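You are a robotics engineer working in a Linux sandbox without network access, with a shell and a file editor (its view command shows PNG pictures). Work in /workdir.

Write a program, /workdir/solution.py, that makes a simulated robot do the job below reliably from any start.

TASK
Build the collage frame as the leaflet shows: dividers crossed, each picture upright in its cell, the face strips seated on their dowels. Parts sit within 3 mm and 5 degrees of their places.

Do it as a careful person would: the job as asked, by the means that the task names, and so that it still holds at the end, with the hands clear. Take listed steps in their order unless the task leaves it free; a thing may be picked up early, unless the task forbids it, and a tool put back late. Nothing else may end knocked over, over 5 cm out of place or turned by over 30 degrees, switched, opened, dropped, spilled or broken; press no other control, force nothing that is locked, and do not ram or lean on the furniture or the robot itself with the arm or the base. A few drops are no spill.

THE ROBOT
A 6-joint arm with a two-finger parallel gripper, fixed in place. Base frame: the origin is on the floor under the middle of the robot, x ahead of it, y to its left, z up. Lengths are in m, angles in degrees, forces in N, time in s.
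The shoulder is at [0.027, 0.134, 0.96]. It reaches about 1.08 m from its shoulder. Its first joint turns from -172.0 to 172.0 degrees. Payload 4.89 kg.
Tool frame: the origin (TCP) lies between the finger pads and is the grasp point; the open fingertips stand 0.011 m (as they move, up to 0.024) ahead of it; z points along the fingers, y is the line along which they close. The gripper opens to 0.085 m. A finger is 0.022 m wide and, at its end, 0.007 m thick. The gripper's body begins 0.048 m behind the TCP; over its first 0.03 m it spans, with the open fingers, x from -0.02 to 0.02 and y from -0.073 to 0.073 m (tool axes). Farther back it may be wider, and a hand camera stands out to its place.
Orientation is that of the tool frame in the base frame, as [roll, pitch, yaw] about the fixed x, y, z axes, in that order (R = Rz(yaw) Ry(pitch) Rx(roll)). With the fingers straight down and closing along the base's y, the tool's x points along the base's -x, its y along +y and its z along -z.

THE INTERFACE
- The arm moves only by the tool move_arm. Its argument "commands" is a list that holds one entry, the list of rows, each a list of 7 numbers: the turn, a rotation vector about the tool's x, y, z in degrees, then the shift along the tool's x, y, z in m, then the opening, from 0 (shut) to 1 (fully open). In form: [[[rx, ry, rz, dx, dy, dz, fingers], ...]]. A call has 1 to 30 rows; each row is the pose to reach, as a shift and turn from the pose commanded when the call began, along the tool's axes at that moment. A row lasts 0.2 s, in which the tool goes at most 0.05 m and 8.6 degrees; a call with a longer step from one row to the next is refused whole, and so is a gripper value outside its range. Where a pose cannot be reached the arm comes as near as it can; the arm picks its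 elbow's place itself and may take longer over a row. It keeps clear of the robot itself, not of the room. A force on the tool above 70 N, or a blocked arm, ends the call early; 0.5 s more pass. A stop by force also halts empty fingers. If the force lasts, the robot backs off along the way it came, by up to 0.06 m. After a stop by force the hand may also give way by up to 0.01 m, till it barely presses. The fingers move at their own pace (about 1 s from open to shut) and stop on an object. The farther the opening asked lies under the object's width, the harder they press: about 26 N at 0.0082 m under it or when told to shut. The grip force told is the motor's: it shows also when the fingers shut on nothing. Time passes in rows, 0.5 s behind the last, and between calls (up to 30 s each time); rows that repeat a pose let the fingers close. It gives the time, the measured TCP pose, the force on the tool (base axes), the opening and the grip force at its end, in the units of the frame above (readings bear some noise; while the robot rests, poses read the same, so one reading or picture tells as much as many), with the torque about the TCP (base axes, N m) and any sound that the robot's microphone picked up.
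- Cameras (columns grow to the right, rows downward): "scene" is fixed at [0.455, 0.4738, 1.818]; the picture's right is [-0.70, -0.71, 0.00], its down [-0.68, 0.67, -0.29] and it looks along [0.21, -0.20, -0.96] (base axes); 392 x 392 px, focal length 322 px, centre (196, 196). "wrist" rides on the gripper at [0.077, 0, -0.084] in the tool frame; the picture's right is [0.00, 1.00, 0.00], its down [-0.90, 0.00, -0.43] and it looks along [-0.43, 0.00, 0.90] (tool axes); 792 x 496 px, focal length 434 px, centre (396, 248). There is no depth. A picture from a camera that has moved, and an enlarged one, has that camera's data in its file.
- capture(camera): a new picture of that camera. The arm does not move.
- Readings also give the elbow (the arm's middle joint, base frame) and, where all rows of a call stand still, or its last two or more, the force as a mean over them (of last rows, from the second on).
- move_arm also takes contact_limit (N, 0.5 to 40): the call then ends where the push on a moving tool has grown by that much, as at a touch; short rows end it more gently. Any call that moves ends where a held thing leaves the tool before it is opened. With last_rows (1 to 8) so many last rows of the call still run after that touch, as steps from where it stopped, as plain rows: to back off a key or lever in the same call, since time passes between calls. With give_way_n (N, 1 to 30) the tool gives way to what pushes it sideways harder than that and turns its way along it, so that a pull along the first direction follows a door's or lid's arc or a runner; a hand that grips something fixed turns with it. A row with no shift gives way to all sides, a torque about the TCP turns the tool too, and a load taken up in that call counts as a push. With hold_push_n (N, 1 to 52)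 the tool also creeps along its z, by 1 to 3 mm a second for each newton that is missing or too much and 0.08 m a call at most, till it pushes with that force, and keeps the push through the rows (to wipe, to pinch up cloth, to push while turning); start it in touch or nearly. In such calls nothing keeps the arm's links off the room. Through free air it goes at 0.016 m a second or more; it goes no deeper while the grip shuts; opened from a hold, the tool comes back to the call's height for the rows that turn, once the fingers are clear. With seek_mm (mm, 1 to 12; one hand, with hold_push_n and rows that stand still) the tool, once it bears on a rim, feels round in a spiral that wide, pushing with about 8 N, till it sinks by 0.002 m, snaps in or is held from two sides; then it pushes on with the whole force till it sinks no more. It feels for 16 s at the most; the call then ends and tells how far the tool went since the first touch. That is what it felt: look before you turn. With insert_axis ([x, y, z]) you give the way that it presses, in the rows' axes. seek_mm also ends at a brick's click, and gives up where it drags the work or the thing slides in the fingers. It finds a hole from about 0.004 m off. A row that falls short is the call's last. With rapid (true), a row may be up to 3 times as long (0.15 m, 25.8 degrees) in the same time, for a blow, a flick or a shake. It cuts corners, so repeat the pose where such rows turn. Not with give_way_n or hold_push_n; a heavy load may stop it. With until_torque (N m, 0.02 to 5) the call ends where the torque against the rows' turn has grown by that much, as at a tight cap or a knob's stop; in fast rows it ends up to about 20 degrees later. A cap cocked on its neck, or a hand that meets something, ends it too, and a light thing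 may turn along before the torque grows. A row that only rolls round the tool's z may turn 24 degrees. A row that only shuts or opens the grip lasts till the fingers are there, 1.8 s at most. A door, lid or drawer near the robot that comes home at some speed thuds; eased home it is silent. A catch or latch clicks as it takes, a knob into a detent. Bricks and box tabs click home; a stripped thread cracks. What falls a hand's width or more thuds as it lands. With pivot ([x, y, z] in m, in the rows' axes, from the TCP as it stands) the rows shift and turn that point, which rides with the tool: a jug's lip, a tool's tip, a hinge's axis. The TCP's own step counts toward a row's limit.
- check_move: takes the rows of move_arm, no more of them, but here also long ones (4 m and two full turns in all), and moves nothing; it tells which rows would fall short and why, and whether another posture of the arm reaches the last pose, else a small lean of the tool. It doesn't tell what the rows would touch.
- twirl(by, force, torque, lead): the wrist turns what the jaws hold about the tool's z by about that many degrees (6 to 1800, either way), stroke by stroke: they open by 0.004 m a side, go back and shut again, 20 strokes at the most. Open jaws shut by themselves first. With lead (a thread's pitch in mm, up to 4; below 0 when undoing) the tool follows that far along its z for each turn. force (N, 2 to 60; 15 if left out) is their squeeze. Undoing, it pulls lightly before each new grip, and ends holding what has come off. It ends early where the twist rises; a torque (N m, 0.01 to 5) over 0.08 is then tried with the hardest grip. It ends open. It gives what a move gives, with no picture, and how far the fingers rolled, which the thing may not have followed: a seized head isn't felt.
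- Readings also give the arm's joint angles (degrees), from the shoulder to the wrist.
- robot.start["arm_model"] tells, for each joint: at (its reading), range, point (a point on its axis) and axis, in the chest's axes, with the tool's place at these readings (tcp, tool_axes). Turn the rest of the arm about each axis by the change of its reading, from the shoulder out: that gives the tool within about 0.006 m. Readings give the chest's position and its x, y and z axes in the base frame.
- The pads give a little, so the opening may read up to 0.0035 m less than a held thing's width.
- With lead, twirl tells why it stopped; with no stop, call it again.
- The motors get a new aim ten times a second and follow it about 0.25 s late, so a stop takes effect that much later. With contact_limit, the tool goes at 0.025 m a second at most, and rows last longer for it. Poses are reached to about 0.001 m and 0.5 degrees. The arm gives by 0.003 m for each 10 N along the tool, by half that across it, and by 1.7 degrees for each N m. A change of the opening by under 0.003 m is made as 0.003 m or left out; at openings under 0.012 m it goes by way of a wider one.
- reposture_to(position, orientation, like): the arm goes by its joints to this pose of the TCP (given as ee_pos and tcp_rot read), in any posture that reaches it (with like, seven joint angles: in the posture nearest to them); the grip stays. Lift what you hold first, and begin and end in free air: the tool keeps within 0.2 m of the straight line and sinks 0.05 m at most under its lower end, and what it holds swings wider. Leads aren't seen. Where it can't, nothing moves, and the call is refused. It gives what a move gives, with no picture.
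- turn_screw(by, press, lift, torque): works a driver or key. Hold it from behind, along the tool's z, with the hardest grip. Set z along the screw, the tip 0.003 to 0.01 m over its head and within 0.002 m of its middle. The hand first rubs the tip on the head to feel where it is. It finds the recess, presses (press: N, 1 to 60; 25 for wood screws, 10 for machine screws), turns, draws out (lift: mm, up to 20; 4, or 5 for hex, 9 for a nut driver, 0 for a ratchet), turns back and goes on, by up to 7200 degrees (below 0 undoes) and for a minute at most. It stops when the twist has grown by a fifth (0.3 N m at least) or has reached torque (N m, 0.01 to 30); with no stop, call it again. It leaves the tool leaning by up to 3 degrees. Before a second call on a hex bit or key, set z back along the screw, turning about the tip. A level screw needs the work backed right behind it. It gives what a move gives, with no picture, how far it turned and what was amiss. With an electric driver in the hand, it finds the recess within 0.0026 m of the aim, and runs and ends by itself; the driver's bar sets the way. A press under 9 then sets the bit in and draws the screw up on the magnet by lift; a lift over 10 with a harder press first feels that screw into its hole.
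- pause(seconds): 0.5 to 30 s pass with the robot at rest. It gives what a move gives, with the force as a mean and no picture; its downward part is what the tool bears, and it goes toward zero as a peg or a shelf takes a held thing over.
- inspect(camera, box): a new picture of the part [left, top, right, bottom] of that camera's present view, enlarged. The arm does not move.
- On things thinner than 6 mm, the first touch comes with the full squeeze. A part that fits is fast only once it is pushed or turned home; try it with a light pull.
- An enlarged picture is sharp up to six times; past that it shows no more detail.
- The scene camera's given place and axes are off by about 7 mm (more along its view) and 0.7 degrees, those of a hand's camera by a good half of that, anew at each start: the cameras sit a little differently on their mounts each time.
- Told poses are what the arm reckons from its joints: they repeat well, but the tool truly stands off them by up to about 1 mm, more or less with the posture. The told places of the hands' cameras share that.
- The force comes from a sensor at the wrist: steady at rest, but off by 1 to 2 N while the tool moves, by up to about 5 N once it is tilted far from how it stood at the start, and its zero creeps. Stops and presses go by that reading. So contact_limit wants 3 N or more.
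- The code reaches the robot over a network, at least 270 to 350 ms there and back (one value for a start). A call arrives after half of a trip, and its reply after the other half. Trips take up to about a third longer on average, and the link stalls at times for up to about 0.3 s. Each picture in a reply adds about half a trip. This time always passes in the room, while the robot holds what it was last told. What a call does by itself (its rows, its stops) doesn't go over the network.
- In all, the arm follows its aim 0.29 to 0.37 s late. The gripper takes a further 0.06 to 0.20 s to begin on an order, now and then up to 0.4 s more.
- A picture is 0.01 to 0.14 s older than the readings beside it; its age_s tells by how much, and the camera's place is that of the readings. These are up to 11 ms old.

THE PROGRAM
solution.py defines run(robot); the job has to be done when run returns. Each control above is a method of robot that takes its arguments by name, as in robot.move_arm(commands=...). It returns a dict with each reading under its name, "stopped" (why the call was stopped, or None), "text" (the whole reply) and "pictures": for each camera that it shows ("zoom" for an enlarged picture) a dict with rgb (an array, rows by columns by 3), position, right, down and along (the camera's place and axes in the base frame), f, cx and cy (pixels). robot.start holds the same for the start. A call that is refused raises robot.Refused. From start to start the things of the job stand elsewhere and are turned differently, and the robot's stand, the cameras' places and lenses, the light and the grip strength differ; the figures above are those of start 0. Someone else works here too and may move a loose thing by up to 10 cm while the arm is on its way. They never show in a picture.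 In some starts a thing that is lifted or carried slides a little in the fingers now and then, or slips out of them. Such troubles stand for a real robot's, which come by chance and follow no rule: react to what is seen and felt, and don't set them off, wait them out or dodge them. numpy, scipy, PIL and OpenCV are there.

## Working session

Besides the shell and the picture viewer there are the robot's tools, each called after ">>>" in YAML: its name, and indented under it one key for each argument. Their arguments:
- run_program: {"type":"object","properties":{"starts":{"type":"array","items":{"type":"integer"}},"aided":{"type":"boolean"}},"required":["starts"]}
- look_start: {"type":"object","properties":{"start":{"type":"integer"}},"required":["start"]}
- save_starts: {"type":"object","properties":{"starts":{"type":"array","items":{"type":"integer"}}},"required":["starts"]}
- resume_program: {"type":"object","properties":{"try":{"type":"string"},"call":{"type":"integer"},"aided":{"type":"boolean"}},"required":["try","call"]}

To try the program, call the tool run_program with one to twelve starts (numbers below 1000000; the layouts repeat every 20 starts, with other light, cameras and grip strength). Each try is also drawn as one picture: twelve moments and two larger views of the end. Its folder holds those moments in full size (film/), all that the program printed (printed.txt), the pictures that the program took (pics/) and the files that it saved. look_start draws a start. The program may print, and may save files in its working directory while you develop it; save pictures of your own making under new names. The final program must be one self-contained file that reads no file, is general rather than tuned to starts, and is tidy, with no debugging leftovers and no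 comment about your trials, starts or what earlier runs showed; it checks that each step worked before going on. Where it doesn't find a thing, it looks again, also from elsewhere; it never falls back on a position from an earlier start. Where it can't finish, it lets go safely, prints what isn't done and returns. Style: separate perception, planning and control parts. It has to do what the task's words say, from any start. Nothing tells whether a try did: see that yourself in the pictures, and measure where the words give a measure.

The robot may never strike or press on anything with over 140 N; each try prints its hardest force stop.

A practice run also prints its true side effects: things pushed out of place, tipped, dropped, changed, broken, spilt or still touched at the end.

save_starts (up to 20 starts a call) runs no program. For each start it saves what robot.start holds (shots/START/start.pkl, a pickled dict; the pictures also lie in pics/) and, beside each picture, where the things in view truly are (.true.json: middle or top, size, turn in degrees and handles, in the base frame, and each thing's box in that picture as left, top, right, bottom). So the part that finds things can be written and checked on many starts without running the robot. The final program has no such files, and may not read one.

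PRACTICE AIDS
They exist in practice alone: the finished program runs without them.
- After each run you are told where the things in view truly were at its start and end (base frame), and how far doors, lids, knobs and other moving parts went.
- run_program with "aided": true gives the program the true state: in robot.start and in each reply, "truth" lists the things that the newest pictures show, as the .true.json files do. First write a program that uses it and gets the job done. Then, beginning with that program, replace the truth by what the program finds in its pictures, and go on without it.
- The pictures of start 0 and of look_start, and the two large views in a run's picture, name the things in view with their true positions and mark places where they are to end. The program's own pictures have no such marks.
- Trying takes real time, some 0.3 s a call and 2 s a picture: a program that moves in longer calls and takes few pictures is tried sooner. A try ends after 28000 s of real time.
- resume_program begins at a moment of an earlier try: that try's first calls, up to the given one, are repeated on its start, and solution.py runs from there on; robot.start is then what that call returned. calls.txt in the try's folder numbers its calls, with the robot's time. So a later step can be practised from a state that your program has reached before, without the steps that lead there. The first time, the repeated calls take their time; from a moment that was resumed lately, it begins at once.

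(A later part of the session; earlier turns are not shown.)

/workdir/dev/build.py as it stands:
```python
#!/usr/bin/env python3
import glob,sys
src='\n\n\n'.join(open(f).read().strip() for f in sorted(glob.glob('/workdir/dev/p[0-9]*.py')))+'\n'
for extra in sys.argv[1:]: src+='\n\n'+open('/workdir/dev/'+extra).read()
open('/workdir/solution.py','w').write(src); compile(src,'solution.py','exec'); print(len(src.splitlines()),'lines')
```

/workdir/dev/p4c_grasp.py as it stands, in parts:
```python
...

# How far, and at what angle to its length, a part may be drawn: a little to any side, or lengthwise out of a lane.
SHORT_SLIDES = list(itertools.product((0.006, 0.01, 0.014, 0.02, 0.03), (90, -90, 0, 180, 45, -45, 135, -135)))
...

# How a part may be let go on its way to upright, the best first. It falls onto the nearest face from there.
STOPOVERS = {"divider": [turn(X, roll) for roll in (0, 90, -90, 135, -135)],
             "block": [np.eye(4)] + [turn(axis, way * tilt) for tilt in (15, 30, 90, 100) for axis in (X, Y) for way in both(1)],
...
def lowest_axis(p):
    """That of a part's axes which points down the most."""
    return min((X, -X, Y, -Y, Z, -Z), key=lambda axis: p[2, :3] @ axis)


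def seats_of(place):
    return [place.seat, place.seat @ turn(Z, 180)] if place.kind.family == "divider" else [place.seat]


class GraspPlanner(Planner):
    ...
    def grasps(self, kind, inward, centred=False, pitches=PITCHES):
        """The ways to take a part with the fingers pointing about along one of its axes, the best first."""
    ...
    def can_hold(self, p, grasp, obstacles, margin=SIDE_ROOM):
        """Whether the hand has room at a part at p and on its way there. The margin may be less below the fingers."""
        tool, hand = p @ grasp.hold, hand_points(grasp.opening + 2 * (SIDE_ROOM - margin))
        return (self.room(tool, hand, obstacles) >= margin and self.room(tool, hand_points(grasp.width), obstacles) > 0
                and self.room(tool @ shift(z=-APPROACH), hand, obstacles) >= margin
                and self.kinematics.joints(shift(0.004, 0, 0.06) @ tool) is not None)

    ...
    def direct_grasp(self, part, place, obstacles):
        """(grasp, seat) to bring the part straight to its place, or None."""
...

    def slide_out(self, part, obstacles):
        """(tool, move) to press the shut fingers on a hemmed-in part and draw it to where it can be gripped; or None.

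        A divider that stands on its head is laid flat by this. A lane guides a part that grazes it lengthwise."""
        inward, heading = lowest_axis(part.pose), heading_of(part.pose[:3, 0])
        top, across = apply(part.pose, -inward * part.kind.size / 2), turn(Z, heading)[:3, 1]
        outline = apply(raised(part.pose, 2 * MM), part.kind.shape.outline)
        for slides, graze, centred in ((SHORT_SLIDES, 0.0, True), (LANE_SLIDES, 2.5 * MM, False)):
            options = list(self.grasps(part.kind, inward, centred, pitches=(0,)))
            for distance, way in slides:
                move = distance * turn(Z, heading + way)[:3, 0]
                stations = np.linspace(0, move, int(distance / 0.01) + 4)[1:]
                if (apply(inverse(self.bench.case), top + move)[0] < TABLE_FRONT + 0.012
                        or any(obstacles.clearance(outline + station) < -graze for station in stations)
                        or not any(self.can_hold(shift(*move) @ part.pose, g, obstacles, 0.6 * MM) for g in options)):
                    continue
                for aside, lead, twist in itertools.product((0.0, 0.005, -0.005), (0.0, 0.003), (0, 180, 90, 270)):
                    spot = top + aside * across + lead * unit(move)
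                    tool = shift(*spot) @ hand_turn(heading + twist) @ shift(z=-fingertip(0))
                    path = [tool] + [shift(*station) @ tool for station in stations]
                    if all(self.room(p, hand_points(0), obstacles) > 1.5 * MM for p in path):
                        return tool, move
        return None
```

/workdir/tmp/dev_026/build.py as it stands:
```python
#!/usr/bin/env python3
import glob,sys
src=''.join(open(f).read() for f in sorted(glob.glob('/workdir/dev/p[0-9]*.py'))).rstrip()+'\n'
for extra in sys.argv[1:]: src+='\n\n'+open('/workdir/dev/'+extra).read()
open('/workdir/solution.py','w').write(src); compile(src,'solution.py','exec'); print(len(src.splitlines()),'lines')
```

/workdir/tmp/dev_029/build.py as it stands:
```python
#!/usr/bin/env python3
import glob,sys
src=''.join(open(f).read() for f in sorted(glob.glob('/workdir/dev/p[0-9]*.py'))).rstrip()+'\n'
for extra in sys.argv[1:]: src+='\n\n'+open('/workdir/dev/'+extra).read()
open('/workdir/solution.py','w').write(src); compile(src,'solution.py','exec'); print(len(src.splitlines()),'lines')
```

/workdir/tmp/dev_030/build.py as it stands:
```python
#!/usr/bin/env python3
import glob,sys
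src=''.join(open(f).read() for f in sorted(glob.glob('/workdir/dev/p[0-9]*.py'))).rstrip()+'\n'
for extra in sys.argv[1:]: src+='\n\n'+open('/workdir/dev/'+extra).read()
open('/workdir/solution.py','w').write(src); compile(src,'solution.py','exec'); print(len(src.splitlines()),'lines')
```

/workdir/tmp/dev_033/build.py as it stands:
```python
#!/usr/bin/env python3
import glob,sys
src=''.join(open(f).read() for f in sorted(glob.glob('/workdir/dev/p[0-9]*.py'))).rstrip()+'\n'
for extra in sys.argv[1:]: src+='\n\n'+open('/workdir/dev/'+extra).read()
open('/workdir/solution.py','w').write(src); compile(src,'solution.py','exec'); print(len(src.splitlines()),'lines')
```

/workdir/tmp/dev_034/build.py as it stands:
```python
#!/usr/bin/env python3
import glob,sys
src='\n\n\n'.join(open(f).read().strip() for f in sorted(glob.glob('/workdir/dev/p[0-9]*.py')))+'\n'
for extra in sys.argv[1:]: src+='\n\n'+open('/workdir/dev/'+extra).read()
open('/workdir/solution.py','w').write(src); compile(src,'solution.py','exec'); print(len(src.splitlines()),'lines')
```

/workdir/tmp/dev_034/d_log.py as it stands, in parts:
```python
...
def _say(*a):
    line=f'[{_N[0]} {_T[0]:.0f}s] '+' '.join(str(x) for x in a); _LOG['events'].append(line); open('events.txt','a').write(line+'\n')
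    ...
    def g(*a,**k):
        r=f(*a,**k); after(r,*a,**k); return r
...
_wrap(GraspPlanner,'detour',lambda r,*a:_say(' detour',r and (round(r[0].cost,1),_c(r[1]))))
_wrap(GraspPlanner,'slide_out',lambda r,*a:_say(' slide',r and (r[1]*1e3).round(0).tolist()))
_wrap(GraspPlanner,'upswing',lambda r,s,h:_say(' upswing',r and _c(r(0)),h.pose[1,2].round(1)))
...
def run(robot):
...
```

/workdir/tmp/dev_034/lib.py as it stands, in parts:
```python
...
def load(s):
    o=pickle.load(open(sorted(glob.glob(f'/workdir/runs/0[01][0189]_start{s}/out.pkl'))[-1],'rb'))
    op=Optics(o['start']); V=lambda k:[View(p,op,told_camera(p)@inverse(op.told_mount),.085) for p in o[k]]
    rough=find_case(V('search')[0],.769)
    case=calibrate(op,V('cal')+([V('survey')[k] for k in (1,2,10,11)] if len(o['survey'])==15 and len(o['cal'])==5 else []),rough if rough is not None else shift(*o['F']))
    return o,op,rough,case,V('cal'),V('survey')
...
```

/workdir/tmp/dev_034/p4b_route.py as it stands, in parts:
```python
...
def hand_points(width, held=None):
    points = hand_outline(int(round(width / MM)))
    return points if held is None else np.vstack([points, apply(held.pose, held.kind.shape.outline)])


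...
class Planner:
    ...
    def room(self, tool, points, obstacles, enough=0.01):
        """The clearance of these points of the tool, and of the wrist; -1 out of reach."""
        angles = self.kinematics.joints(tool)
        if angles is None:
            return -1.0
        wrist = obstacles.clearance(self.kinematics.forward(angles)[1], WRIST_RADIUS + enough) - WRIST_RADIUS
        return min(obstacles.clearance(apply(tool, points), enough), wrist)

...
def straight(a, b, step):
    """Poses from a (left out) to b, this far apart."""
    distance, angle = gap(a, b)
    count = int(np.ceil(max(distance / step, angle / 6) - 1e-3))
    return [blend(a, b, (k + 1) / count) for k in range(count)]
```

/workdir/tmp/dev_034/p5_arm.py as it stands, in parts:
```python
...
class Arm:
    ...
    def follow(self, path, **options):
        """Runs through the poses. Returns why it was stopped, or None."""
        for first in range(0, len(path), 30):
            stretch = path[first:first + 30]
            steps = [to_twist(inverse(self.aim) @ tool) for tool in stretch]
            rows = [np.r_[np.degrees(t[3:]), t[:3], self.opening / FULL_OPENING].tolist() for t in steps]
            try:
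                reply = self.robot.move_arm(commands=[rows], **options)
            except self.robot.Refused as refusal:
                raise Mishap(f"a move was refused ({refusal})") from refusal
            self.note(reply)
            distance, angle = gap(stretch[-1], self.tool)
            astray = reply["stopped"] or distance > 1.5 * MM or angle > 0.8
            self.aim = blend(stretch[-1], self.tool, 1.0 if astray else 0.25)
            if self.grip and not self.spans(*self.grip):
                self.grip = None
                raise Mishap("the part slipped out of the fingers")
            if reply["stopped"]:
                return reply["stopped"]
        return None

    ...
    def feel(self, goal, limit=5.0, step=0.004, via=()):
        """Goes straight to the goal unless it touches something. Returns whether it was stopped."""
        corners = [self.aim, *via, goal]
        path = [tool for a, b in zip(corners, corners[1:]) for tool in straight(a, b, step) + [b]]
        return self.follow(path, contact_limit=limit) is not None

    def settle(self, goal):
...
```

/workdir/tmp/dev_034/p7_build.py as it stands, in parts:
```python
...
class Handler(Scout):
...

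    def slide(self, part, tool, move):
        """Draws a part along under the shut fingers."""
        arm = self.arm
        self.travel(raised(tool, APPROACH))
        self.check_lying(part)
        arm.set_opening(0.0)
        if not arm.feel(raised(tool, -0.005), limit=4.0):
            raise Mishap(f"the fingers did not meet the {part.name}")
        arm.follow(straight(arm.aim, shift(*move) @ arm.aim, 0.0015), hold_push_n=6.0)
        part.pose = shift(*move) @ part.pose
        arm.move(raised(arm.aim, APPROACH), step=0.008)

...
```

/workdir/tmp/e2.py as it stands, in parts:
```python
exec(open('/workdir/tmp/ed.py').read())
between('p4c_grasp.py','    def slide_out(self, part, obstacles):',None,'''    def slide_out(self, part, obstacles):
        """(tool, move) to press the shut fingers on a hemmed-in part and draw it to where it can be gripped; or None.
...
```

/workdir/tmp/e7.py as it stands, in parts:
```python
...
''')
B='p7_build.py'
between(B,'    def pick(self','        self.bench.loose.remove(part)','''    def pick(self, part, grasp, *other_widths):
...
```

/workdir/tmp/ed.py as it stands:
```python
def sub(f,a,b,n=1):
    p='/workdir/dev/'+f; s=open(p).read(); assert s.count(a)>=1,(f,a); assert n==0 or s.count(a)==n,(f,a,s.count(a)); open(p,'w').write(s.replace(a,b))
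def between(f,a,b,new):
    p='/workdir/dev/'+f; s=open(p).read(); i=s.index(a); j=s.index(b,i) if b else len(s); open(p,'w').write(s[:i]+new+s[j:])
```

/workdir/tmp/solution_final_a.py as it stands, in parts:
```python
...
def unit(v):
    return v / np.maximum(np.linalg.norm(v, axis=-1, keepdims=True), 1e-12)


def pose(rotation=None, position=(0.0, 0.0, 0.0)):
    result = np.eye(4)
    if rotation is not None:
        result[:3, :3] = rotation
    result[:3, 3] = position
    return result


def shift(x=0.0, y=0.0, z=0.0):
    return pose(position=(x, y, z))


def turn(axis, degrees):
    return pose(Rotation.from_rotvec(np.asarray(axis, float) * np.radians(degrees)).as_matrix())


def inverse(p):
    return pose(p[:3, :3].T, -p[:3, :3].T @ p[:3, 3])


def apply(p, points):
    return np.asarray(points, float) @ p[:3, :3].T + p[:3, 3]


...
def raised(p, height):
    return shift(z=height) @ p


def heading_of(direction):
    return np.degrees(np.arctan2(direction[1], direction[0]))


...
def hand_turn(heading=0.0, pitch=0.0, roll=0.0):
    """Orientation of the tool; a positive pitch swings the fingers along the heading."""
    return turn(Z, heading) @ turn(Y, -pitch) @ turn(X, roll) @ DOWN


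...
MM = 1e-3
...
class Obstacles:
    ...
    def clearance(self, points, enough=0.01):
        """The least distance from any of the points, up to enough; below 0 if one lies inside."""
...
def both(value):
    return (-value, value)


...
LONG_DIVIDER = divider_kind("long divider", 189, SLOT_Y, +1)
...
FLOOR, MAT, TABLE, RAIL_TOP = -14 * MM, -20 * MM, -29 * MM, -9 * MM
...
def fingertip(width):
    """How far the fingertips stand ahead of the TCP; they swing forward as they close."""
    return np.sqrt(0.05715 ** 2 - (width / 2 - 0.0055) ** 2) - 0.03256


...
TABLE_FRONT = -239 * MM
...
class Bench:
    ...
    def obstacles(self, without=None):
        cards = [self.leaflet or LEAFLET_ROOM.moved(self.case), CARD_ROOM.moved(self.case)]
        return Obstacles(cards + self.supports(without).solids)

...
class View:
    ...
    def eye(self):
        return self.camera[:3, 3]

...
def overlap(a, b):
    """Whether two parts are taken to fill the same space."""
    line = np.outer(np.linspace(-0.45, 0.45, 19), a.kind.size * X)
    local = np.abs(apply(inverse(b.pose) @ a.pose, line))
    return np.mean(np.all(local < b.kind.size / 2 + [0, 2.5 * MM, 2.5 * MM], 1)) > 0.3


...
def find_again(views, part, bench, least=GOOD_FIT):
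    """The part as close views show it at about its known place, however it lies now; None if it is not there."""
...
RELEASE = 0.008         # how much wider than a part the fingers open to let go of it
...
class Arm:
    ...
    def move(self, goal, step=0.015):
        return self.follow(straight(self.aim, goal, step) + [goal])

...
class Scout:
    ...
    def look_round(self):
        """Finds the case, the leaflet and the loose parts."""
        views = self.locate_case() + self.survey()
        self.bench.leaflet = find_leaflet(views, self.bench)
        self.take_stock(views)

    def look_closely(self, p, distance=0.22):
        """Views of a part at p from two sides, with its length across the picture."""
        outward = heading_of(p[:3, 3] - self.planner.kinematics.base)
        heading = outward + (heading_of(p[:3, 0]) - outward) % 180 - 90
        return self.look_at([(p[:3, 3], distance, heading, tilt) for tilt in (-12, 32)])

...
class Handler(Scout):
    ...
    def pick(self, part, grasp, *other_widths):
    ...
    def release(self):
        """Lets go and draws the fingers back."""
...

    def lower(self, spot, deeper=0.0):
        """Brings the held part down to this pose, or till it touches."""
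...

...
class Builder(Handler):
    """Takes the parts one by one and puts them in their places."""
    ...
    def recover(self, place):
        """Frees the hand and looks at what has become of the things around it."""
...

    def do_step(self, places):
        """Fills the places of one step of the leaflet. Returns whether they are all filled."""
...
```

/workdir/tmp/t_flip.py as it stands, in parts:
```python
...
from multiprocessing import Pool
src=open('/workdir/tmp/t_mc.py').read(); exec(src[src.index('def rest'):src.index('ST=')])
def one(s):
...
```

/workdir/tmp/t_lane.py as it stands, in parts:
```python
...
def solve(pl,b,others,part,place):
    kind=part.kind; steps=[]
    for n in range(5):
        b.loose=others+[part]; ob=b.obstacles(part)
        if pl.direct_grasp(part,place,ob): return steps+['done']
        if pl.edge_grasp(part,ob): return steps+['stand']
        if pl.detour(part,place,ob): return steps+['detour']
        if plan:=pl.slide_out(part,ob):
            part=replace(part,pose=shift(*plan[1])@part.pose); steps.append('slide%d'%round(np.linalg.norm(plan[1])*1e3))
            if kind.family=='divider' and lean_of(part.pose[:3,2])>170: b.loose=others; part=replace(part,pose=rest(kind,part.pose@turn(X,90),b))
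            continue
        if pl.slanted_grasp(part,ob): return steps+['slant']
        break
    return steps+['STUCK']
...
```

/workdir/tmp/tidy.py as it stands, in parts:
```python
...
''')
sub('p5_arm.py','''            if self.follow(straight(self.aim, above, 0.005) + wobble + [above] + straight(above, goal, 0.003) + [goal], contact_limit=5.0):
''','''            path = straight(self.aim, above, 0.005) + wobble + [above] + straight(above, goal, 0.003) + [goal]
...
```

```bash
cd /workdir; cat > tmp/e3.py <<'EOF'
exec(open('/workdir/tmp/ed.py').read())
between('p4c_grasp.py','    def slide_out(self, part, obstacles):',None,'''    def slide_out(self, part, obstacles):
        """(tool, shifts) to press the shut fingers on a hemmed-in part and draw it to where it can be gripped; or None.

        A divider that stands on its head is laid flat by this. A lane guides a part that grazes it lengthwise."""
        inward, heading = lowest_axis(part.pose), heading_of(part.pose[:3, 0])
        top, across = apply(part.pose, -inward * part.kind.size / 2), turn(Z, heading)[:3, 1]
        outline = apply(raised(part.pose, 2 * MM), part.kind.shape.outline)
        for slides, graze, centred in ((SHORT_SLIDES, 0.0, True), (LANE_SLIDES, 2 * MM, False)):
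            options = list(self.grasps(part.kind, inward, centred, pitches=(0,)))
            core = outline - np.outer(np.clip((outline - top) @ across, -graze, graze), across)
            for corners in slides:
                shifts = [shift(*corner) for corner in apply(turn(Z, heading), corners) * MM]
                stations, end = polyline([np.eye(4), *shifts], 0.005), shifts[-1]
                if (apply(inverse(self.bench.case) @ end, top)[0] < TABLE_FRONT + 0.012
                        or any(obstacles.clearance(apply(station, core)) < 0 for station in stations)
                        or not any(self.can_hold(end @ part.pose, grasp, obstacles, 0.6 * MM) for grasp in options)):
                    continue
                for aside, lead, twist in itertools.product((0, 2.5, -2.5, 5, -5), (0, 3), (0, 180, 90, 270)):
                    spot = top + (aside * across + lead * unit(end[:3, 3])) * MM
                    tool = shift(*spot) @ hand_turn(heading + twist) @ shift(z=-fingertip(0))
                    if all(self.room(p @ tool, hand_points(0), obstacles) > 1.5 * MM for p in (np.eye(4), *stations)):
                        return tool, shifts
        return None
''')
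between('p4c_grasp.py','# How far, and at what angle','\n# How a part may be let go','''# The corners of the ways that a part may be drawn (mm along and across it): a little to any side, or out of a lane.
SHORT_SLIDES = [[far * turn(Z, way)[:3, 0]] for far in (6, 10, 14, 20, 30) for way in (90, -90, 0, 180, 45, -45, 135, -135)]
LANE_SLIDES = [[aside * Y, aside * Y + way * far * X]
               for far in (40, 60, 80, 100, 120) for aside in (0, 3, -3, 6, -6, 9, -9) for way in both(1)]
''')
open('/workdir/dev/p4b_route.py','a').write('')
s=open('/workdir/dev/p4b_route.py').read().rstrip()+'''


def polyline(corners, step):
    """Poses from the first corner (left out) through the others, at most this far apart."""
    return [p for a, b in zip(corners, corners[1:]) for p in straight(a, b, step) + [b]]
'''
open('/workdir/dev/p4b_route.py','w').write(s)
sub('p5_arm.py','''        corners = [self.aim, *via, goal]
        path = [tool for a, b in zip(corners, corners[1:]) for tool in straight(a, b, step) + [b]]
        return self.follow(path, contact_limit=limit) is not None
''','''        return self.follow(polyline([self.aim, *via, goal], step), contact_limit=limit) is not None
''')
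sub('p7_build.py','def slide(self, part, tool, move):','def slide(self, part, tool, shifts):')
sub('p7_build.py','''        arm.follow(straight(arm.aim, shift(*move) @ arm.aim, 0.0015), hold_push_n=6.0)
        part.pose = shift(*move) @ part.pose
''','''        arm.follow(polyline([p @ arm.aim for p in (np.eye(4), *shifts)], 0.0015), hold_push_n=6.0)
        part.pose = shifts[-1] @ part.pose
''')
sub('d_log.py',"r and (r[1]*1e3).round(0).tolist()","r and [(p[:3,3]*1e3).round(0).tolist() for p in r[1]]")
for f in ('/workdir/tmp/t_lane.py','/workdir/tmp/t_mc.py'):
    s=open(f).read().replace('shift(*plan[1])@part.pose','plan[1][-1]@part.pose').replace('np.linalg.norm(plan[1])','np.linalg.norm(plan[1][-1][:3,3])'); open(f,'w').write(s)
EOF
python3 tmp/e3.py
OMP_NUM_THREADS=1 OPENBLAS_NUM_THREADS=1 timeout 570 python3 tmp/t_lane.py 037_start244 "[(0,92,90,range(-124,-113,2),(0,)),(1,90,90,range(-122,-109,2),(0,20,-30)),(1,88,-90,range(-122,-111,3),(0,)),(2,90,90,range(-122,-109,4),(60,0,-60)),(3,0,90,(0,20),(128,130,-128)),(1,90,90,(110,112),(0,))]"; awk '{print $1,$2,$4}' runs/036_start244/calls.txt | sed -n 190,262p | tr '\n' ';' | sed 's/move_arm/m/g; s/capture/C/g'
```

```text
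037_start244 k0 h92 r90 [20s worst 4s]: (-124,0,-12) slide40+detour; (-122,0,-12) slide40+detour; (-120,0,-18) slide60+detour; (-118,0,-18) slide60+detour; (-116,0,-18) slide60+detour; (-114,0,-18) slide60+detour
037_start244 k1 h90 r90 [67s worst 15s]: (-122,0,-18) slide60+detour; (-120,0,-18) slide60+detour; (-118,0,-18) slide60+detour; (-116,0,-18) slide60+detour; (-114,0,-18) STUCK; (-112,0,-18) slide60+detour; (-110,0,-18) STUCK; (-122,20,-18) slide40+detour; (-120,20,-18) slide40+detour; (-118,20,-18) slide40+detour; (-116,20) slide14; (-114,20) slide14; (-112,20) slide20; (-110,20) slide20; (-122,-30,-18) slide40+detour; (-120,-30,-18) slide40+detour; (-118,-30,-18) slide40+detour; (-116,-30) slide14; (-114,-30) slide14; (-112,-30) slide20; (-110,-30) slide20
037_start244 k1 h88 r-90 [9s worst 3s]: (-122,0) slide6; (-119,0,-18) slide60+detour; (-116,0,-18) slide60+detour; (-113,0,-18) slide60+detour
037_start244 k2 h90 r90 [50s worst 16s]: (-122,60,-18) slide40+detour; (-118,60,-18) slide40+detour; (-114,60,-12) slide14+detour; (-110,60,-12) slide20+detour; (-122,0,-18) slide80+detour; (-118,0,-18) slide80+detour; (-114,0,-18) STUCK; (-110,0,-18) STUCK; (-122,-60,-18) slide40+detour; (-118,-60,-18) slide40+detour; (-114,-60,-12) slide14+detour; (-110,-60,-12) slide20+detour
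037_start244 k3 h0 r90 [17s worst 9s]: (0,128,-18) slide20+detour; (20,128) slide20; (0,130,-18) slide60+detour; (20,130) slide20; (0,-128,-18) STUCK; (20,-128,-12) slide40+detour
037_start244 k1 h90 r90 [2s worst 1s]: (110,0,-18) slide20+detour; (112,0,-18) slide20+detour
190 431.4 C;191 436.2 m;192 440.2 m;193 440.6 C;194 443.4 m;195 443.7 C;196 447.8 m;197 451.0 m;198 451.3 C;199 454.7 m;200 456.9 m;201 459.0 m;202 459.4 C;203 465.2 m;204 467.7 m;205 469.2 m;206 469.6 C;207 472.4 m;208 475.5 m;209 478.7 m;210 481.6 m;211 483.4 m;212 485.3 m;213 488.6 m;214 492.5 m;215 492.9 C;216 495.4 m;217 495.8 C;218 497.6 m;219 500.0 m;220 500.4 C;221 503.0 m;222 503.3 C;223 516.2 m;224 518.2 m;225 519.3 m;226 520.9 m;227 523.2 m;228 523.6 C;229 526.0 m;230 526.3 C;231 529.7 m;232 530.1 C;233 535.4 m;234 535.8 C;235 537.8 m;236 540.5 m;237 540.9 C;238 543.5 m;239 543.8 C;240 556.8 m;241 558.7 m;242 559.9 m;243 561.4 m;244 563.8 m;245 564.1 C;246 566.5 m;247 566.9 C;248 570.2 m;249 570.6 C;250 575.9 m;251 576.2 C;252 578.2 m;253 581.0 m;254 581.4 C;255 583.9 m;256 584.3 C;257 596.3 m;258 598.3 m;259 599.4 m;260 601.0 m;261 603.3 m;262 603.7 C;
```

```bash
cd /workdir; cat > tmp/e4.py <<'EOF'
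exec(open('/workdir/tmp/ed.py').read())
between('p4c_grasp.py','    def slide_out(self, part, obstacles):',None,'''    def drawing_pose(self, part, move, obstacles):
        """Where the shut fingers can press on a part and have room all through this shift; or None."""
        top, heading = top_of(part), turn(Z, heading_of(part.pose[:3, 0]))
        path = polyline([np.eye(4), move], 0.005)
        for aside, lead, twist in itertools.product((0, 2.5, -2.5, 5, -5), (0, 3), (0, 180, 90, 270)):
            spot = top + (aside * heading[:3, 1] + lead * unit(move[:3, 3])) * MM
            tool = shift(*spot) @ heading @ hand_turn(twist) @ shift(z=-fingertip(0))
            if all(self.room(p @ tool, hand_points(0), obstacles) > 1.5 * MM for p in (np.eye(4), *path)):
                return tool
        return None

    def slide_out(self, part, obstacles):
        """(tool, move) to draw a hemmed-in part along the first leg of a way to where it can be gripped; or None.

        A divider that stands on its head is laid flat by this. A lane guides a part that grazes it lengthwise."""
        top, heading = top_of(part), turn(Z, heading_of(part.pose[:3, 0]))
        outline, across = apply(raised(part.pose, 2 * MM), part.kind.shape.outline), heading[:3, 1]
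        for slides, graze, centred in ((SHORT_SLIDES, 0.0, True), (LANE_SLIDES, 2 * MM, False)):
            options = list(self.grasps(part.kind, lowest_axis(part.pose), centred, pitches=(0,)))
            core = outline - np.outer(np.clip((outline - top) @ across, -graze, graze), across)
            for corners in slides:
                moves = [shift(*corner) for corner in apply(heading, corners) * MM]
                if (apply(inverse(self.bench.case) @ moves[-1], top)[0] > TABLE_FRONT + 0.012
                        and all(obstacles.clearance(apply(p, core)) >= 0 for p in polyline([np.eye(4), *moves], 0.005))
                        and any(self.can_hold(moves[-1] @ part.pose, grasp, obstacles, 0.6 * MM) for grasp in options)):
                    tool = self.drawing_pose(part, moves[0], obstacles)
                    if tool is not None:
                        return tool, moves[0]
        return None
''')
sub('p4c_grasp.py','def seats_of(place):','''def top_of(part):
    """The middle of that side of a part which is up."""
    return apply(part.pose, -lowest_axis(part.pose) * part.kind.size / 2)


def seats_of(place):''')
between('p4c_grasp.py','LANE_SLIDES = [[aside','\n# How a part may be let go','''LANE_SLIDES = [[aside * Y, aside * Y + way * far * X] if aside else [way * far * X]
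               for aside in (0, 3, -3, 6, -6, 9, -9) for far in (40, 60, 80, 100) for way in both(1)]
''')
sub('p7_build.py','def slide(self, part, tool, shifts):','def slide(self, part, tool, move):')
sub('p7_build.py','''        arm.follow(polyline([p @ arm.aim for p in (np.eye(4), *shifts)], 0.0015), hold_push_n=6.0)
        part.pose = shifts[-1] @ part.pose
''','''        arm.follow(straight(arm.aim, move @ arm.aim, 0.0015), hold_push_n=6.0)
        part.pose = move @ part.pose
''')
sub('d_log.py',"r and [(p[:3,3]*1e3).round(0).tolist() for p in r[1]]","r and (r[1][:3,3]*1e3).round(0).tolist()")
for f in ('/workdir/tmp/t_lane.py','/workdir/tmp/t_mc.py'):
    s=open(f).read().replace('plan[1][-1]','plan[1]'); open(f,'w').write(s)
EOF
python3 tmp/e4.py
OMP_NUM_THREADS=1 OPENBLAS_NUM_THREADS=1 timeout 570 python3 tmp/t_lane.py 037_start244 "[(0,92,90,range(-124,-113,2),(0,)),(1,90,90,range(-122,-109,2),(0,20)),(1,88,-90,range(-122,-111,3),(0,)),(2,90,90,range(-122,-109,4),(60,0)),(3,0,90,(0,20),(128,130,-128)),(1,90,180,(-122,-116,-160,-60,0),(0,))]"; ls dev
```

```text
037_start244 k0 h92 r90 [17s worst 3s]: (-124,0,-12) slide40+detour; (-122,0,-12) slide60+detour; (-120,0,-18) slide60+detour; (-118,0,-18) slide60+detour; (-116,0,-18) slide60+detour; (-114,0,-18) slide60+detour
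037_start244 k1 h90 r90 [36s worst 4s]: (-122,0,-18) slide60+detour; (-120,0,-18) slide60+detour; (-118,0,-18) slide60+detour; (-116,0,-18) slide60+detour; (-114,0,-18) slide3+slide60+detour; (-112,0,-18) slide3+slide60+detour; (-110,0,-18) slide6+slide60+detour; (-122,20,-18) slide40+detour; (-120,20,-18) slide40+detour; (-118,20,-18) slide40+detour; (-116,20) slide14; (-114,20) slide14; (-112,20) slide20; (-110,20) slide20
037_start244 k1 h88 r-90 [8s worst 2s]: (-122,0) slide6; (-119,0,-18) slide60+detour; (-116,0,-18) slide60+detour; (-113,0,-18) slide60+detour
037_start244 k2 h90 r90 [23s worst 5s]: (-122,60,-18) slide40+detour; (-118,60,-18) slide40+detour; (-114,60,-12) slide14+detour; (-110,60,-12) slide20+detour; (-122,0,-18) slide80+detour; (-118,0,-18) slide80+detour; (-114,0,-18) slide3+slide80+detour; (-110,0,-18) slide6+slide80+detour
037_start244 k3 h0 r90 [21s worst 11s]: (0,128,-18) slide20+detour; (20,128) slide20; (0,130,-18) slide6+slide10+detour; (20,130) slide20; (0,-128,-18) STUCK; (20,-128,-12) slide40+detour
037_start244 k1 h90 r180 [14s worst 5s]: (-122,0,-13) slide6+slide60+detour; (-116,0,-13) slide6+slide60+detour; (-160,0) slide6; (-60,0,7) slide6+detour; (0,0) slide6
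ba0.py
build.py
cal0.npy
collect.py
d_collect.py
d_exp.py
d_log.py
ev.py
faces.pkl
fitprof.py
lib.py
mini.py
mont.py
p0_head.py
p1_pose.py
p2_shapes.py
p2b_kit.py
p3a_view.py
p3b_fit.py
p3c_find.py
p3d_track.py
p4_kin.py
p4b_route.py
p4c_grasp.py
p5_arm.py
p6_job.py
p7_build.py
rect.py
t_find.py
t_held.py
t_plan.py
tmp_arm.py
```

```bash
cd /workdir; OMP_NUM_THREADS=1 python3 - <<'EOF'
import pickle,numpy as np
L=pickle.load(open('/workdir/runs/037_start244/log.pkl','rb')); s=L['start']
def plain(o): 
    return {k:plain(v) for k,v in o.items()} if isinstance(o,dict) else np.asarray(o).tolist()
open('/workdir/dev/d_res244.py','w').write('_run2=run\ndef run(robot):\n    for k,v in %r.items(): robot.start.setdefault(k,v)\n    _run2(robot)\n'%{'arm_model':plain(s['arm_model']),'chest position':plain(s['chest position'])})
EOF
python3 dev/build.py d_log.py d_res244.py
```

```text
2227 lines
```

>>> resume_program:
  try: "036_start244"
  call: 222
  aided: true

```text
start 244: the program ran to its end; ended at 1725 s after 555 calls; force stops 0; side effects: none; picture: runs/039_start244/film.png
truly, at the start (base frame, m): long divider middle [0.525, 0.218, 0.756], turned -90.0 degrees; long divider middle [0.485, 0.218, 0.756], turned -90.0 degrees; short divider middle [0.515, 0.498, 0.756], turned -90.0 degrees; short divider middle [0.48, 0.498, 0.756], turned -90.0 degrees; picture block middle [0.458, -0.065, 0.756], turned -114.0 degrees; picture block middle [0.734, -0.067, 0.758], turned 165.0 degrees; picture block middle [0.561, -0.046, 0.758], turned 106.0 degrees; picture block middle [0.808, -0.169, 0.755], turned -121.0 degrees; picture block middle [0.492, -0.142, 0.758], turned -173.0 degrees; picture block middle [0.628, 0.05, 0.758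], turned -27.0 degrees; picture block middle [0.64, -0.08, 0.758], turned 161.0 degrees; picture block middle [0.656, -0.162, 0.758], turned 122.0 degrees; picture block middle [0.521, -0.222, 0.756], turned 137.0 degrees; long face strip middle [0.665, 0.406, 0.764], turned 0.0 degrees; short face strip middle [0.665, 0.474, 0.764], turned 0.0 degrees; long face strip middle [0.648, 0.657, 0.761], turned -29.0 degrees
truly, at the end (base frame, m): long divider middle [0.64, 0.218, 0.762], turned -90.0 degrees; long divider middle [0.69, 0.218, 0.762], turned 90.0 degrees; short divider middle [0.665, 0.188, 0.762], turned 180.0 degrees; short divider middle [0.665, 0.249, 0.762], turned 180.0 degrees; picture block middle [0.714, 0.28, 0.764], turned -90.0 degrees; picture block middle [0.714, 0.218, 0.764], turned -90.0 degrees; picture block middle [0.714, 0.157, 0.764], turned -90.0 degrees; picture block middle [0.665, 0.28, 0.764], turned -90.0 degrees; picture block middle [0.664, 0.218, 0.764], turned -90.0 degrees; picture block middle [0.666, 0.157, 0.764], turned -90.0 degrees; picture block middle [0.616, 0.279, 0.764], turned -90.0 degrees; picture block middle [0.616, 0.218, 0.764], turned -90.0 degrees; picture block middle [0.616, 0.156, 0.764], turned -90.0 degrees; long face strip middle [0.752, 0.218, 0.773], turned 90.0 degrees; short face strip middle [0.665, 0.113, 0.773], turned 0.0 degrees; long face strip middle [0.578, 0.218, 0.773], turned -90.0 degrees
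red picture: the part slipped out of the fingers
The frame is built.
filled 17 mishaps 1 real 959
```

```bash
cd /workdir; python3 dev/build.py; awk '/short divider/{exit} {print}' runs/039_start244/events.txt | grep -v "line_up\|feel\|height\| case " | cut -c1-170
```

```text
2148 lines
[51 592s] stock 16 missing ['pink picture']
[56 632s]  again long divider [25, 26] ('long divider', 0.97, [-119.46, -177.99, -12.57, -0.26, -0.4, 134.29], 'TRUE d[-0.3, -0.7, 0.0] dyaw -0.3 tilt 0/0.4')
[56 632s] PICK long divider cost 0.0 open 16 [15.95, 0.0, 21.48, 0.0, 0.0, 180.0]
[59 640s]   lying v27 q0.76 [0.25, -0.15, -0.01, -0.0, -0.02, -0.06]
[63 648s]   held v28 q0.89 [0.01, -0.08, 0.0, -0.0, 0.0, 0.0] w4.0 at [-120.6, -178.05, 12.46] TRUE d[-0.1, -0.6, -0.0] dyaw 0.0 tilt 0/0.5
[66 658s]   levelled [-15.94, -0.08, 21.81]
[67 658s]   held v29 q0.89 [0.03, 0.05, 0.0, -0.01, -0.0, 0.0] w4.0 at [12.34, 0.57, 16.97] TRUE d[0.0, -0.3, 0.3] dyaw 0.1 tilt 0/0.2
[79 691s]   levelled [-15.9, -0.03, 20.74]
[80 691s]   held v30 q0.89 [0.09, -0.04, 0.0, -0.01, -0.0, -0.0] w4.0 at [13.13, -0.78, 17.27] TRUE d[0.1, 0.1, -0.0] dyaw -0.1 tilt 0/0.4
[89 711s]   seat v31 q0.73 [0.06, 0.52, 0.25, 1.77, -0.14, -0.05] TRUE d[-0.0, -0.6, 0.2] dyaw 0.1 tilt 0/1.9
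[89 711s] SEATED long divider
[94 718s]  again long divider [33, 34] ('long divider', 0.96, [-140.57, -0.3, -12.21, -0.62, -0.72, 90.02], 'TRUE d[0.8, -0.4, -0.0] dyaw -0.0 tilt 0/1.0')
[94 718s] PICK long divider cost 0.0 open 16 [-15.95, 0.0, 21.48, 0.0, 0.0, 0.0]
[97 726s]   lying v35 q0.80 [0.05, -0.31, 0.0, -0.11, 0.02, 0.03]
[101 734s]   held v36 q0.89 [-0.05, -0.08, 0.0, -0.01, -0.0, -0.0] w4.0 at [-139.72, -0.62, 13.02] TRUE d[-0.1, -0.1, 0.7] dyaw -0.0 tilt 1/1.0
[104 741s]   levelled [-16.01, -0.08, 21.15]
[105 741s]   held v37 q0.89 [0.01, 0.01, 0.0, -0.01, -0.0, -0.0] w4.0 at [-12.56, 0.3, 17.1] TRUE d[-0.2, 0.0, 0.4] dyaw -0.0 tilt 0/0.2
[120 780s]   seat v38 q0.83 [0.04, -0.12, 0.05, 1.62, -0.06, -0.01] TRUE d[0.2, -0.5, 0.3] dyaw 0.1 tilt 0/1.7
[120 780s] SEATED long divider
```

```bash
cd /workdir
cat > dev/d_lane.py <<'EOF'
def _build(s):
    s.look_round(); b=s.bench
    rng=np.random.default_rng(int(abs(b.case[0,3])*1e6))
    part=min((p for p in b.loose if p.kind is LONG_DIVIDER),key=lambda p:np.linalg.norm(apply(inverse(b.case),p.pose[:3,3])[:2]-(-.14,0)))
    part=find_again(s.look_closely(part.pose),part,b) or part
    b.loose=[p for p in b.loose if not overlap(p,part)]+[part]
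    ob=b.obstacles(part); g,_=s.planner.direct_grasp(part,b.places[0],ob)
    s.pick(part,g)
    x=rng.uniform(-116,-112); y=rng.uniform(-4,4)
    way=np.sign((inverse(b.case)@part.pose)[1,0])
    for h in np.arange(8,30,1.):
        p=b.case@shift((x-4)*MM,y*MM,MAT+h*MM)@turn(Y,-38)@turn(Z,90*way)
        if s.planner.can_hold(p,replace(g,opening=g.width+RELEASE),ob,0.6*MM): break
    _say('STAGE',round(x,1),round(y,1),h)
    s.lower(p); s.release(); s.recover(b.places[0]); _say('STAGED')
    s.do_step(b.places[:2])
Builder.build=_build
EOF
python3 dev/build.py d_log.py d_lane.py
```

```text
2240 lines
```

>>> run_program:
  starts: [264,267,268,263]
  aided: true

```text
start 264: the program ran to its end; ended at 456 s after 193 calls; force stops 0; side effects: none; picture: runs/040_start264/film.png
truly, at the start (base frame, m): long divider middle [0.525, 0.218, 0.756], turned -90.0 degrees; long divider middle [0.485, 0.218, 0.756], turned -90.0 degrees; short divider middle [0.515, 0.498, 0.756], turned -90.0 degrees; short divider middle [0.48, 0.498, 0.756], turned -90.0 degrees; picture block middle [0.458, -0.065, 0.756], turned -114.0 degrees; picture block middle [0.734, -0.067, 0.758], turned 165.0 degrees; picture block middle [0.561, -0.046, 0.758], turned 106.0 degrees; picture block middle [0.808, -0.169, 0.755], turned -121.0 degrees; picture block middle [0.492, -0.142, 0.758], turned -173.0 degrees; picture block middle [0.628, 0.05, 0.758], turned -27.0 degrees; picture block middle [0.64, -0.08, 0.758], turned 160.0 degrees; picture block middle [0.656, -0.162, 0.758], turned 122.0 degrees; picture block middle [0.521, -0.222, 0.756], turned 137.0 degrees; long face strip middle [0.665, 0.406, 0.764], turned 0.0 degrees; short face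 strip middle [0.665, 0.474, 0.764], turned 0.0 degrees; long face strip middle [0.649, 0.657, 0.761], turned -29.0 degrees
truly, at the end (base frame, m): long divider middle [0.64, 0.218, 0.762], turned -90.0 degrees; long divider middle [0.69, 0.218, 0.762], turned -90.0 degrees; short divider middle [0.515, 0.498, 0.756], turned -90.0 degrees; short divider middle [0.48, 0.498, 0.756], turned -90.0 degrees; picture block middle [0.457, -0.065, 0.756], turned -113.0 degrees; picture block middle [0.734, -0.067, 0.758], turned 165.0 degrees; picture block middle [0.561, -0.046, 0.758], turned 106.0 degrees; picture block middle [0.809, -0.169, 0.755], turned -121.0 degrees; picture block middle [0.492, -0.142, 0.758], turned -173.0 degrees; picture block middle [0.628, 0.05, 0.758], turned -27.0 degrees; picture block middle [0.64, -0.08, 0.758], turned 160.0 degrees; picture block middle [0.656, -0.162, 0.758], turned 122.0 degrees; picture block middle [0.521, -0.222, 0.756], turned 137.0 degrees; long face strip middle [0.665, 0.406, 0.764], turned 0.0 degrees; short face strip middle [0.665, 0.474, 0.764], turned 0.0 degrees; long face strip middle [0.649, 0.657, 0.761], turned -29.0 degrees
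Not done: short divider, short divider, blue picture, orange picture, green picture, yellow picture, red picture, teal picture, purple picture, brown picture, pink picture, long face strip, long face strip, short face strip, short face strip
filled 2 mishaps 0 real 455

start 267: the program ran to its end; ended at 539 s after 225 calls; force stops 0; side effects: none; picture: runs/040_start267/film.png
truly, at the start (base frame, m): long divider middle [0.625, 0.118, 0.756], turned -90.0 degrees; long divider middle [0.585, 0.118, 0.756], turned -90.0 degrees; short divider middle [0.615, 0.398, 0.756], turned -90.0 degrees; short divider middle [0.58, 0.398, 0.756], turned -90.0 degrees; picture block middle [0.711, -0.163, 0.758], turned 6.0 degrees; picture block middle [0.89, -0.21, 0.758], turned 139.0 degrees; picture block middle [0.809, -0.058, 0.758], turned -127.0 degrees; picture block middle [0.56, -0.255, 0.757], turned 139.0 degrees; picture block middle [0.688, -0.267, 0.758], turned -84.0 degrees; picture block middle [0.801, -0.16, 0.758], turned -138.0 degrees; picture block middle [0.576, -0.11, 0.758], turned -74.0 degrees; picture block middle [0.888, -0.066, 0.758], turned -92.0 degrees; picture block middle [0.834, -0.309, 0.758], turned 154.0 degrees; long face strip middle [0.765, 0.306, 0.764], turned 0.0 degrees; short face strip middle [0.765, 0.374, 0.764], turned 0.0 degrees; long face strip middle [0.771, 0.54, 0.764], turned 11.0 degrees
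truly, at the end (base frame, m): long divider middle [0.74, 0.118, 0.762], turned -90.0 degrees; long divider middle [0.789, 0.119, 0.762], turned -90.0 degrees; short divider middle [0.615, 0.398, 0.756], turned -90.0 degrees; short divider middle [0.58, 0.398, 0.756], turned -90.0 degrees; picture block middle [0.687, -0.198, 0.758], turned 6.0 degrees; picture block middle [0.89, -0.21, 0.758], turned 139.0 degrees; picture block middle [0.809, -0.058, 0.758], turned -127.0 degrees; picture block middle [0.559, -0.255, 0.757], turned 139.0 degrees; picture block middle [0.688, -0.267, 0.758], turned -84.0 degrees; picture block middle [0.801, -0.16, 0.758], turned -138.0 degrees; picture block middle [0.576, -0.11, 0.758], turned -74.0 degrees; picture block middle [0.888, -0.066, 0.758], turned -92.0 degrees; picture block middle [0.834, -0.309, 0.758], turned 154.0 degrees; long face strip middle [0.765, 0.306, 0.764], turned 0.0 degrees; short face strip middle [0.765, 0.374, 0.764], turned 0.0 degrees; long face strip middle [0.771, 0.54, 0.764], turned 11.0 degrees
Not done: short divider, short divider, blue picture, orange picture, green picture, yellow picture, red picture, teal picture, purple picture, brown picture, pink picture, long face strip, long face strip, short face strip, short face strip
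filled 2 mishaps 0 real 541

start 268: the program ran to its end; ended at 629 s after 246 calls; force stops 0; side effects: none; picture: runs/040_start268/film.png
truly, at the start (base frame, m): long divider middle [0.675, 0.118, 0.756], turned -90.0 degrees; long divider middle [0.635, 0.118, 0.756], turned -90.0 degrees; short divider middle [0.665, 0.398, 0.756], turned -90.0 degrees; short divider middle [0.619, 0.346, 0.756], turned 76.0 degrees; picture block middle [0.6, -0.241, 0.754], turned 94.0 degrees; picture block middle [0.619, -0.077, 0.758], turned 57.0 degrees; picture block middle [0.69, -0.167, 0.758], turned -90.0 degrees; picture block middle [0.831, -0.285, 0.758], turned 140.0 degrees; picture block middle [0.69, -0.262, 0.758], turned -90.0 degrees; picture block middle [0.95, -0.195, 0.757], turned 76.0 degrees; picture block middle [0.786, -0.167, 0.758], turned 125.0 degrees; picture block middle [0.804, -0.075, 0.758], turned -21.0 degrees; picture block middle [0.905, -0.094, 0.758], turned 19.0 degrees; long face strip middle [0.815, 0.306, 0.764], turned 0.0 degrees; short face strip middle [0.815, 0.374, 0.764], turned 0.0 degrees; long face strip middle [0.815, 0.51, 0.764], turned 0.0 degrees
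truly, at the end (base frame, m): long divider middle [0.79, 0.119, 0.762], turned 90.0 degrees; long divider middle [0.84, 0.118, 0.762], turned -90.0 degrees; short divider middle [0.665, 0.398, 0.756], turned -90.0 degrees; short divider middle [0.619, 0.346, 0.756], turned 76.0 degrees; picture block middle [0.599, -0.241, 0.754], turned 94.0 degrees; picture block middle [0.619, -0.077, 0.758], turned 57.0 degrees; picture block middle [0.69, -0.167, 0.758], turned -90.0 degrees; picture block middle [0.831, -0.285, 0.758], turned 140.0 degrees; picture block middle [0.69, -0.262, 0.758], turned -90.0 degrees; picture block middle [0.95, -0.195, 0.757], turned 76.0 degrees; picture block middle [0.786, -0.167, 0.758], turned 125.0 degrees; picture block middle [0.804, -0.075, 0.758], turned -21.0 degrees; picture block middle [0.905, -0.094, 0.758], turned 19.0 degrees; long face strip middle [0.815, 0.306, 0.764], turned 0.0 degrees; short face strip middle [0.815, 0.374, 0.764], turned 0.0 degrees; long face strip middle [0.815, 0.51, 0.764], turned 0.0 degrees
Not done: short divider, short divider, blue picture, orange picture, green picture, yellow picture, red picture, teal picture, purple picture, brown picture, pink picture, long face strip, long face strip, short face strip, short face strip
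filled 2 mishaps 0 real 632

start 263: the program ran to its end; ended at 163 s after 65 calls; force stops 0; side effects: none; picture: runs/040_start263/film.png
truly, at the start (base frame, m): long divider middle [0.475, 0.068, 0.756], turned -90.0 degrees; long divider middle [0.435, 0.068, 0.756], turned -90.0 degrees; short divider middle [0.465, 0.348, 0.756], turned -90.0 degrees; short divider middle [0.433, 0.453, 0.756], turned -95.0 degrees; picture block middle [0.739, -0.23, 0.758], turned 68.0 degrees; picture block middle [0.728, -0.132, 0.758], turned -66.0 degrees; picture block middle [0.468, -0.07, 0.758], turned -11.0 degrees; picture block middle [0.621, -0.306, 0.758], turned -171.0 degrees; picture block middle [0.408, -0.147, 0.756], turned 173.0 degrees; picture block middle [0.553, -0.105, 0.758], turned 102.0 degrees; picture block middle [0.708, -0.316, 0.758], turned 36.0 degrees; picture block middle [0.407, -0.279, 0.756], turned -173.0 degrees; picture block middle [0.58, -0.217, 0.758], turned -90.0 degrees; long face strip middle [0.615, 0.256, 0.764], turned 0.0 degrees; short face strip middle [0.615, 0.324, 0.764], turned 0.0 degrees; long face strip middle [0.669, 0.522, 0.755], turned 177.0 degrees
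truly, at the end (base frame, m): long divider middle [0.475, 0.07, 0.756], turned -90.0 degrees; long divider middle [0.435, 0.068, 0.756], turned -90.0 degrees; short divider middle [0.465, 0.348, 0.756], turned -90.0 degrees; short divider middle [0.433, 0.453, 0.756], turned -95.0 degrees; picture block middle [0.739, -0.23, 0.758], turned 68.0 degrees; picture block middle [0.728, -0.132, 0.758], turned -66.0 degrees; picture block middle [0.468, -0.07, 0.758], turned -11.0 degrees; picture block middle [0.621, -0.306, 0.758], turned -171.0 degrees; picture block middle [0.408, -0.147, 0.756], turned 173.0 degrees; picture block middle [0.553, -0.105, 0.758], turned 102.0 degrees; picture block middle [0.708, -0.316, 0.758], turned 36.0 degrees; picture block middle [0.406, -0.279, 0.756], turned -173.0 degrees; picture block middle [0.58, -0.217, 0.758], turned -90.0 degrees; long face strip middle [0.615, 0.256, 0.764], turned 0.0 degrees; short face strip middle [0.615, 0.324, 0.764], turned 0.0 degrees; long face strip middle [0.669, 0.522, 0.755], turned 177.0 degrees
the part slipped out of the fingers
Not done: long divider, long divider, short divider, short divider, blue picture, orange picture, green picture, yellow picture, red picture, teal picture, purple picture, brown picture, pink picture, long face strip, long face strip, short face strip, short face strip
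filled 0 mishaps 1 real 189
```

```bash
cd /workdir; python3 dev/build.py; for s in 264 267 268; do echo == $s; sed -n '/STAGE /,$p' runs/040_start$s/events.txt | grep "STAGE\|again long\|slide\|detour\|STOOD\|PUT\|SEATED\|MISHAP\|stopped" | grep -v "detour None" | sed "s/('long divider', //; s/again long divider \[[0-9, ]*\]/again/; s/'TRUE.*//" | cut -c1-100; done
```

```text
2148 lines
== 264
[55 127s] STAGE -112.8 1.4 12.0
[71 160s]  again 0.92, [-179.72, 0.04, -11.71, 0.11, -0.06, 89.97], 
[71 160s] STAGED
[76 172s]  again 0.97, [-179.88, 0.16, -13.41, 0.17, -0.01, 90.02], 
[98 220s] SEATED long divider
[103 228s]  again 0.89, [-115.31, 1.45, -12.46, -1.23, -1.18, 89.85], 
[103 228s]  slide [-6.0, 0.0, 0.0]
[114 258s]  again 1.01, [-123.98, 1.27, -18.18, -69.32, -69.12, 69.2], 
[114 258s]  slide [0.0, 60.0, 0.0]
[126 293s]  again 1.04, [-124.04, 61.11, -18.01, -69.27, -69.14, 69.1], 
[126 293s]  detour (np.float64(6.0), [0.0, 61.0, 2.0, -90.0, -0.0, -0.0])
[138 328s]  PUT [0.0, 61.0, 2.0, -90.0, -0.0, -0.0]
[143 338s]  again 0.94, [0.26, 60.91, 2.1, -89.97, -0.19, 0.21], 
[162 388s]  STOOD
[167 398s]  again 1.0, [-93.25, -179.86, -12.79, 0.05, 0.09, -44.81], 
[189 448s] SEATED long divider
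== 267
[55 133s] STAGE -114.8 1.3 12.0
[71 168s]  again 0.84, [-179.74, -0.75, -11.17, 0.15, -0.56, 89.98], 
[71 168s] STAGED
[76 181s]  again 0.97, [-179.81, -0.03, -13.04, -0.22, -0.47, 90.06], 
[134 310s] SEATED long divider
[139 318s]  again 0.9, [-116.62, 0.89, -13.36, -0.94, -1.33, 90.22], 
[139 318s]  slide [-6.0, -0.0, 0.0]
[150 348s]  again 1.04, [-122.88, 1.05, -18.1, -69.97, -68.31, 68.2], 
[150 348s]  slide [1.0, 60.0, 0.0]
[162 385s]  again 1.0, [-121.99, 61.07, -17.36, -70.03, -68.25, 68.21], 
[162 385s]  detour (np.float64(6.0), [0.0, 61.0, 2.0, -0.0, -127.28, 127.28])
[172 412s]  PUT [0.0, 61.0, 2.0, -0.0, -127.28, 127.28]
[177 423s]  again 0.96, [0.38, 60.42, 2.45, 0.13, -127.32, 127.06], 
[196 476s]  STOOD
[201 486s]  again 0.91, [-93.45, -240.18, -13.64, 1.22, -2.1, -135.1], 
[221 530s] SEATED long divider
== 268
[55 140s] STAGE -115.0 0.6 12.0
[71 177s]  again 0.97, [-179.61, -0.19, -13.17, -0.22, -0.3, 89.97], 
[71 177s] STAGED
[76 189s]  again 0.8, [-179.97, 0.1, -12.31, 0.77, 0.71, 89.98], 
[150 364s] SEATED long divider
[155 372s]  again 0.85, [-123.13, 0.79, -16.93, -68.91, -70.14, 69.89], 
[155 372s]  slide [-1.0, 60.0, 0.0]
[167 410s]  again 0.98, [-124.34, 51.62, -17.25, -68.94, -70.1, 69.88], 
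[167 410s]  slide [-1.0, 40.0, 0.0]
[178 444s]  again 0.92, [-124.99, 77.32, -17.31, -68.94, -70.25, 70.27], 
[178 444s]  detour (np.float64(5.0), [-0.0, 61.0, 2.0, -0.0, -127.28, 127.28])
[188 474s]  PUT [-0.0, 61.0, 2.0, -0.0, -127.28, 127.28]
[193 484s]  again 0.91, [0.61, 61.08, 2.72, -0.26, 127.2, -127.21], 
[213 550s]  STOOD
[218 560s]  again 0.83, [-117.48, -180.09, -11.95, 0.07, 0.41, 135.03], 
[242 619s] SEATED long divider
```

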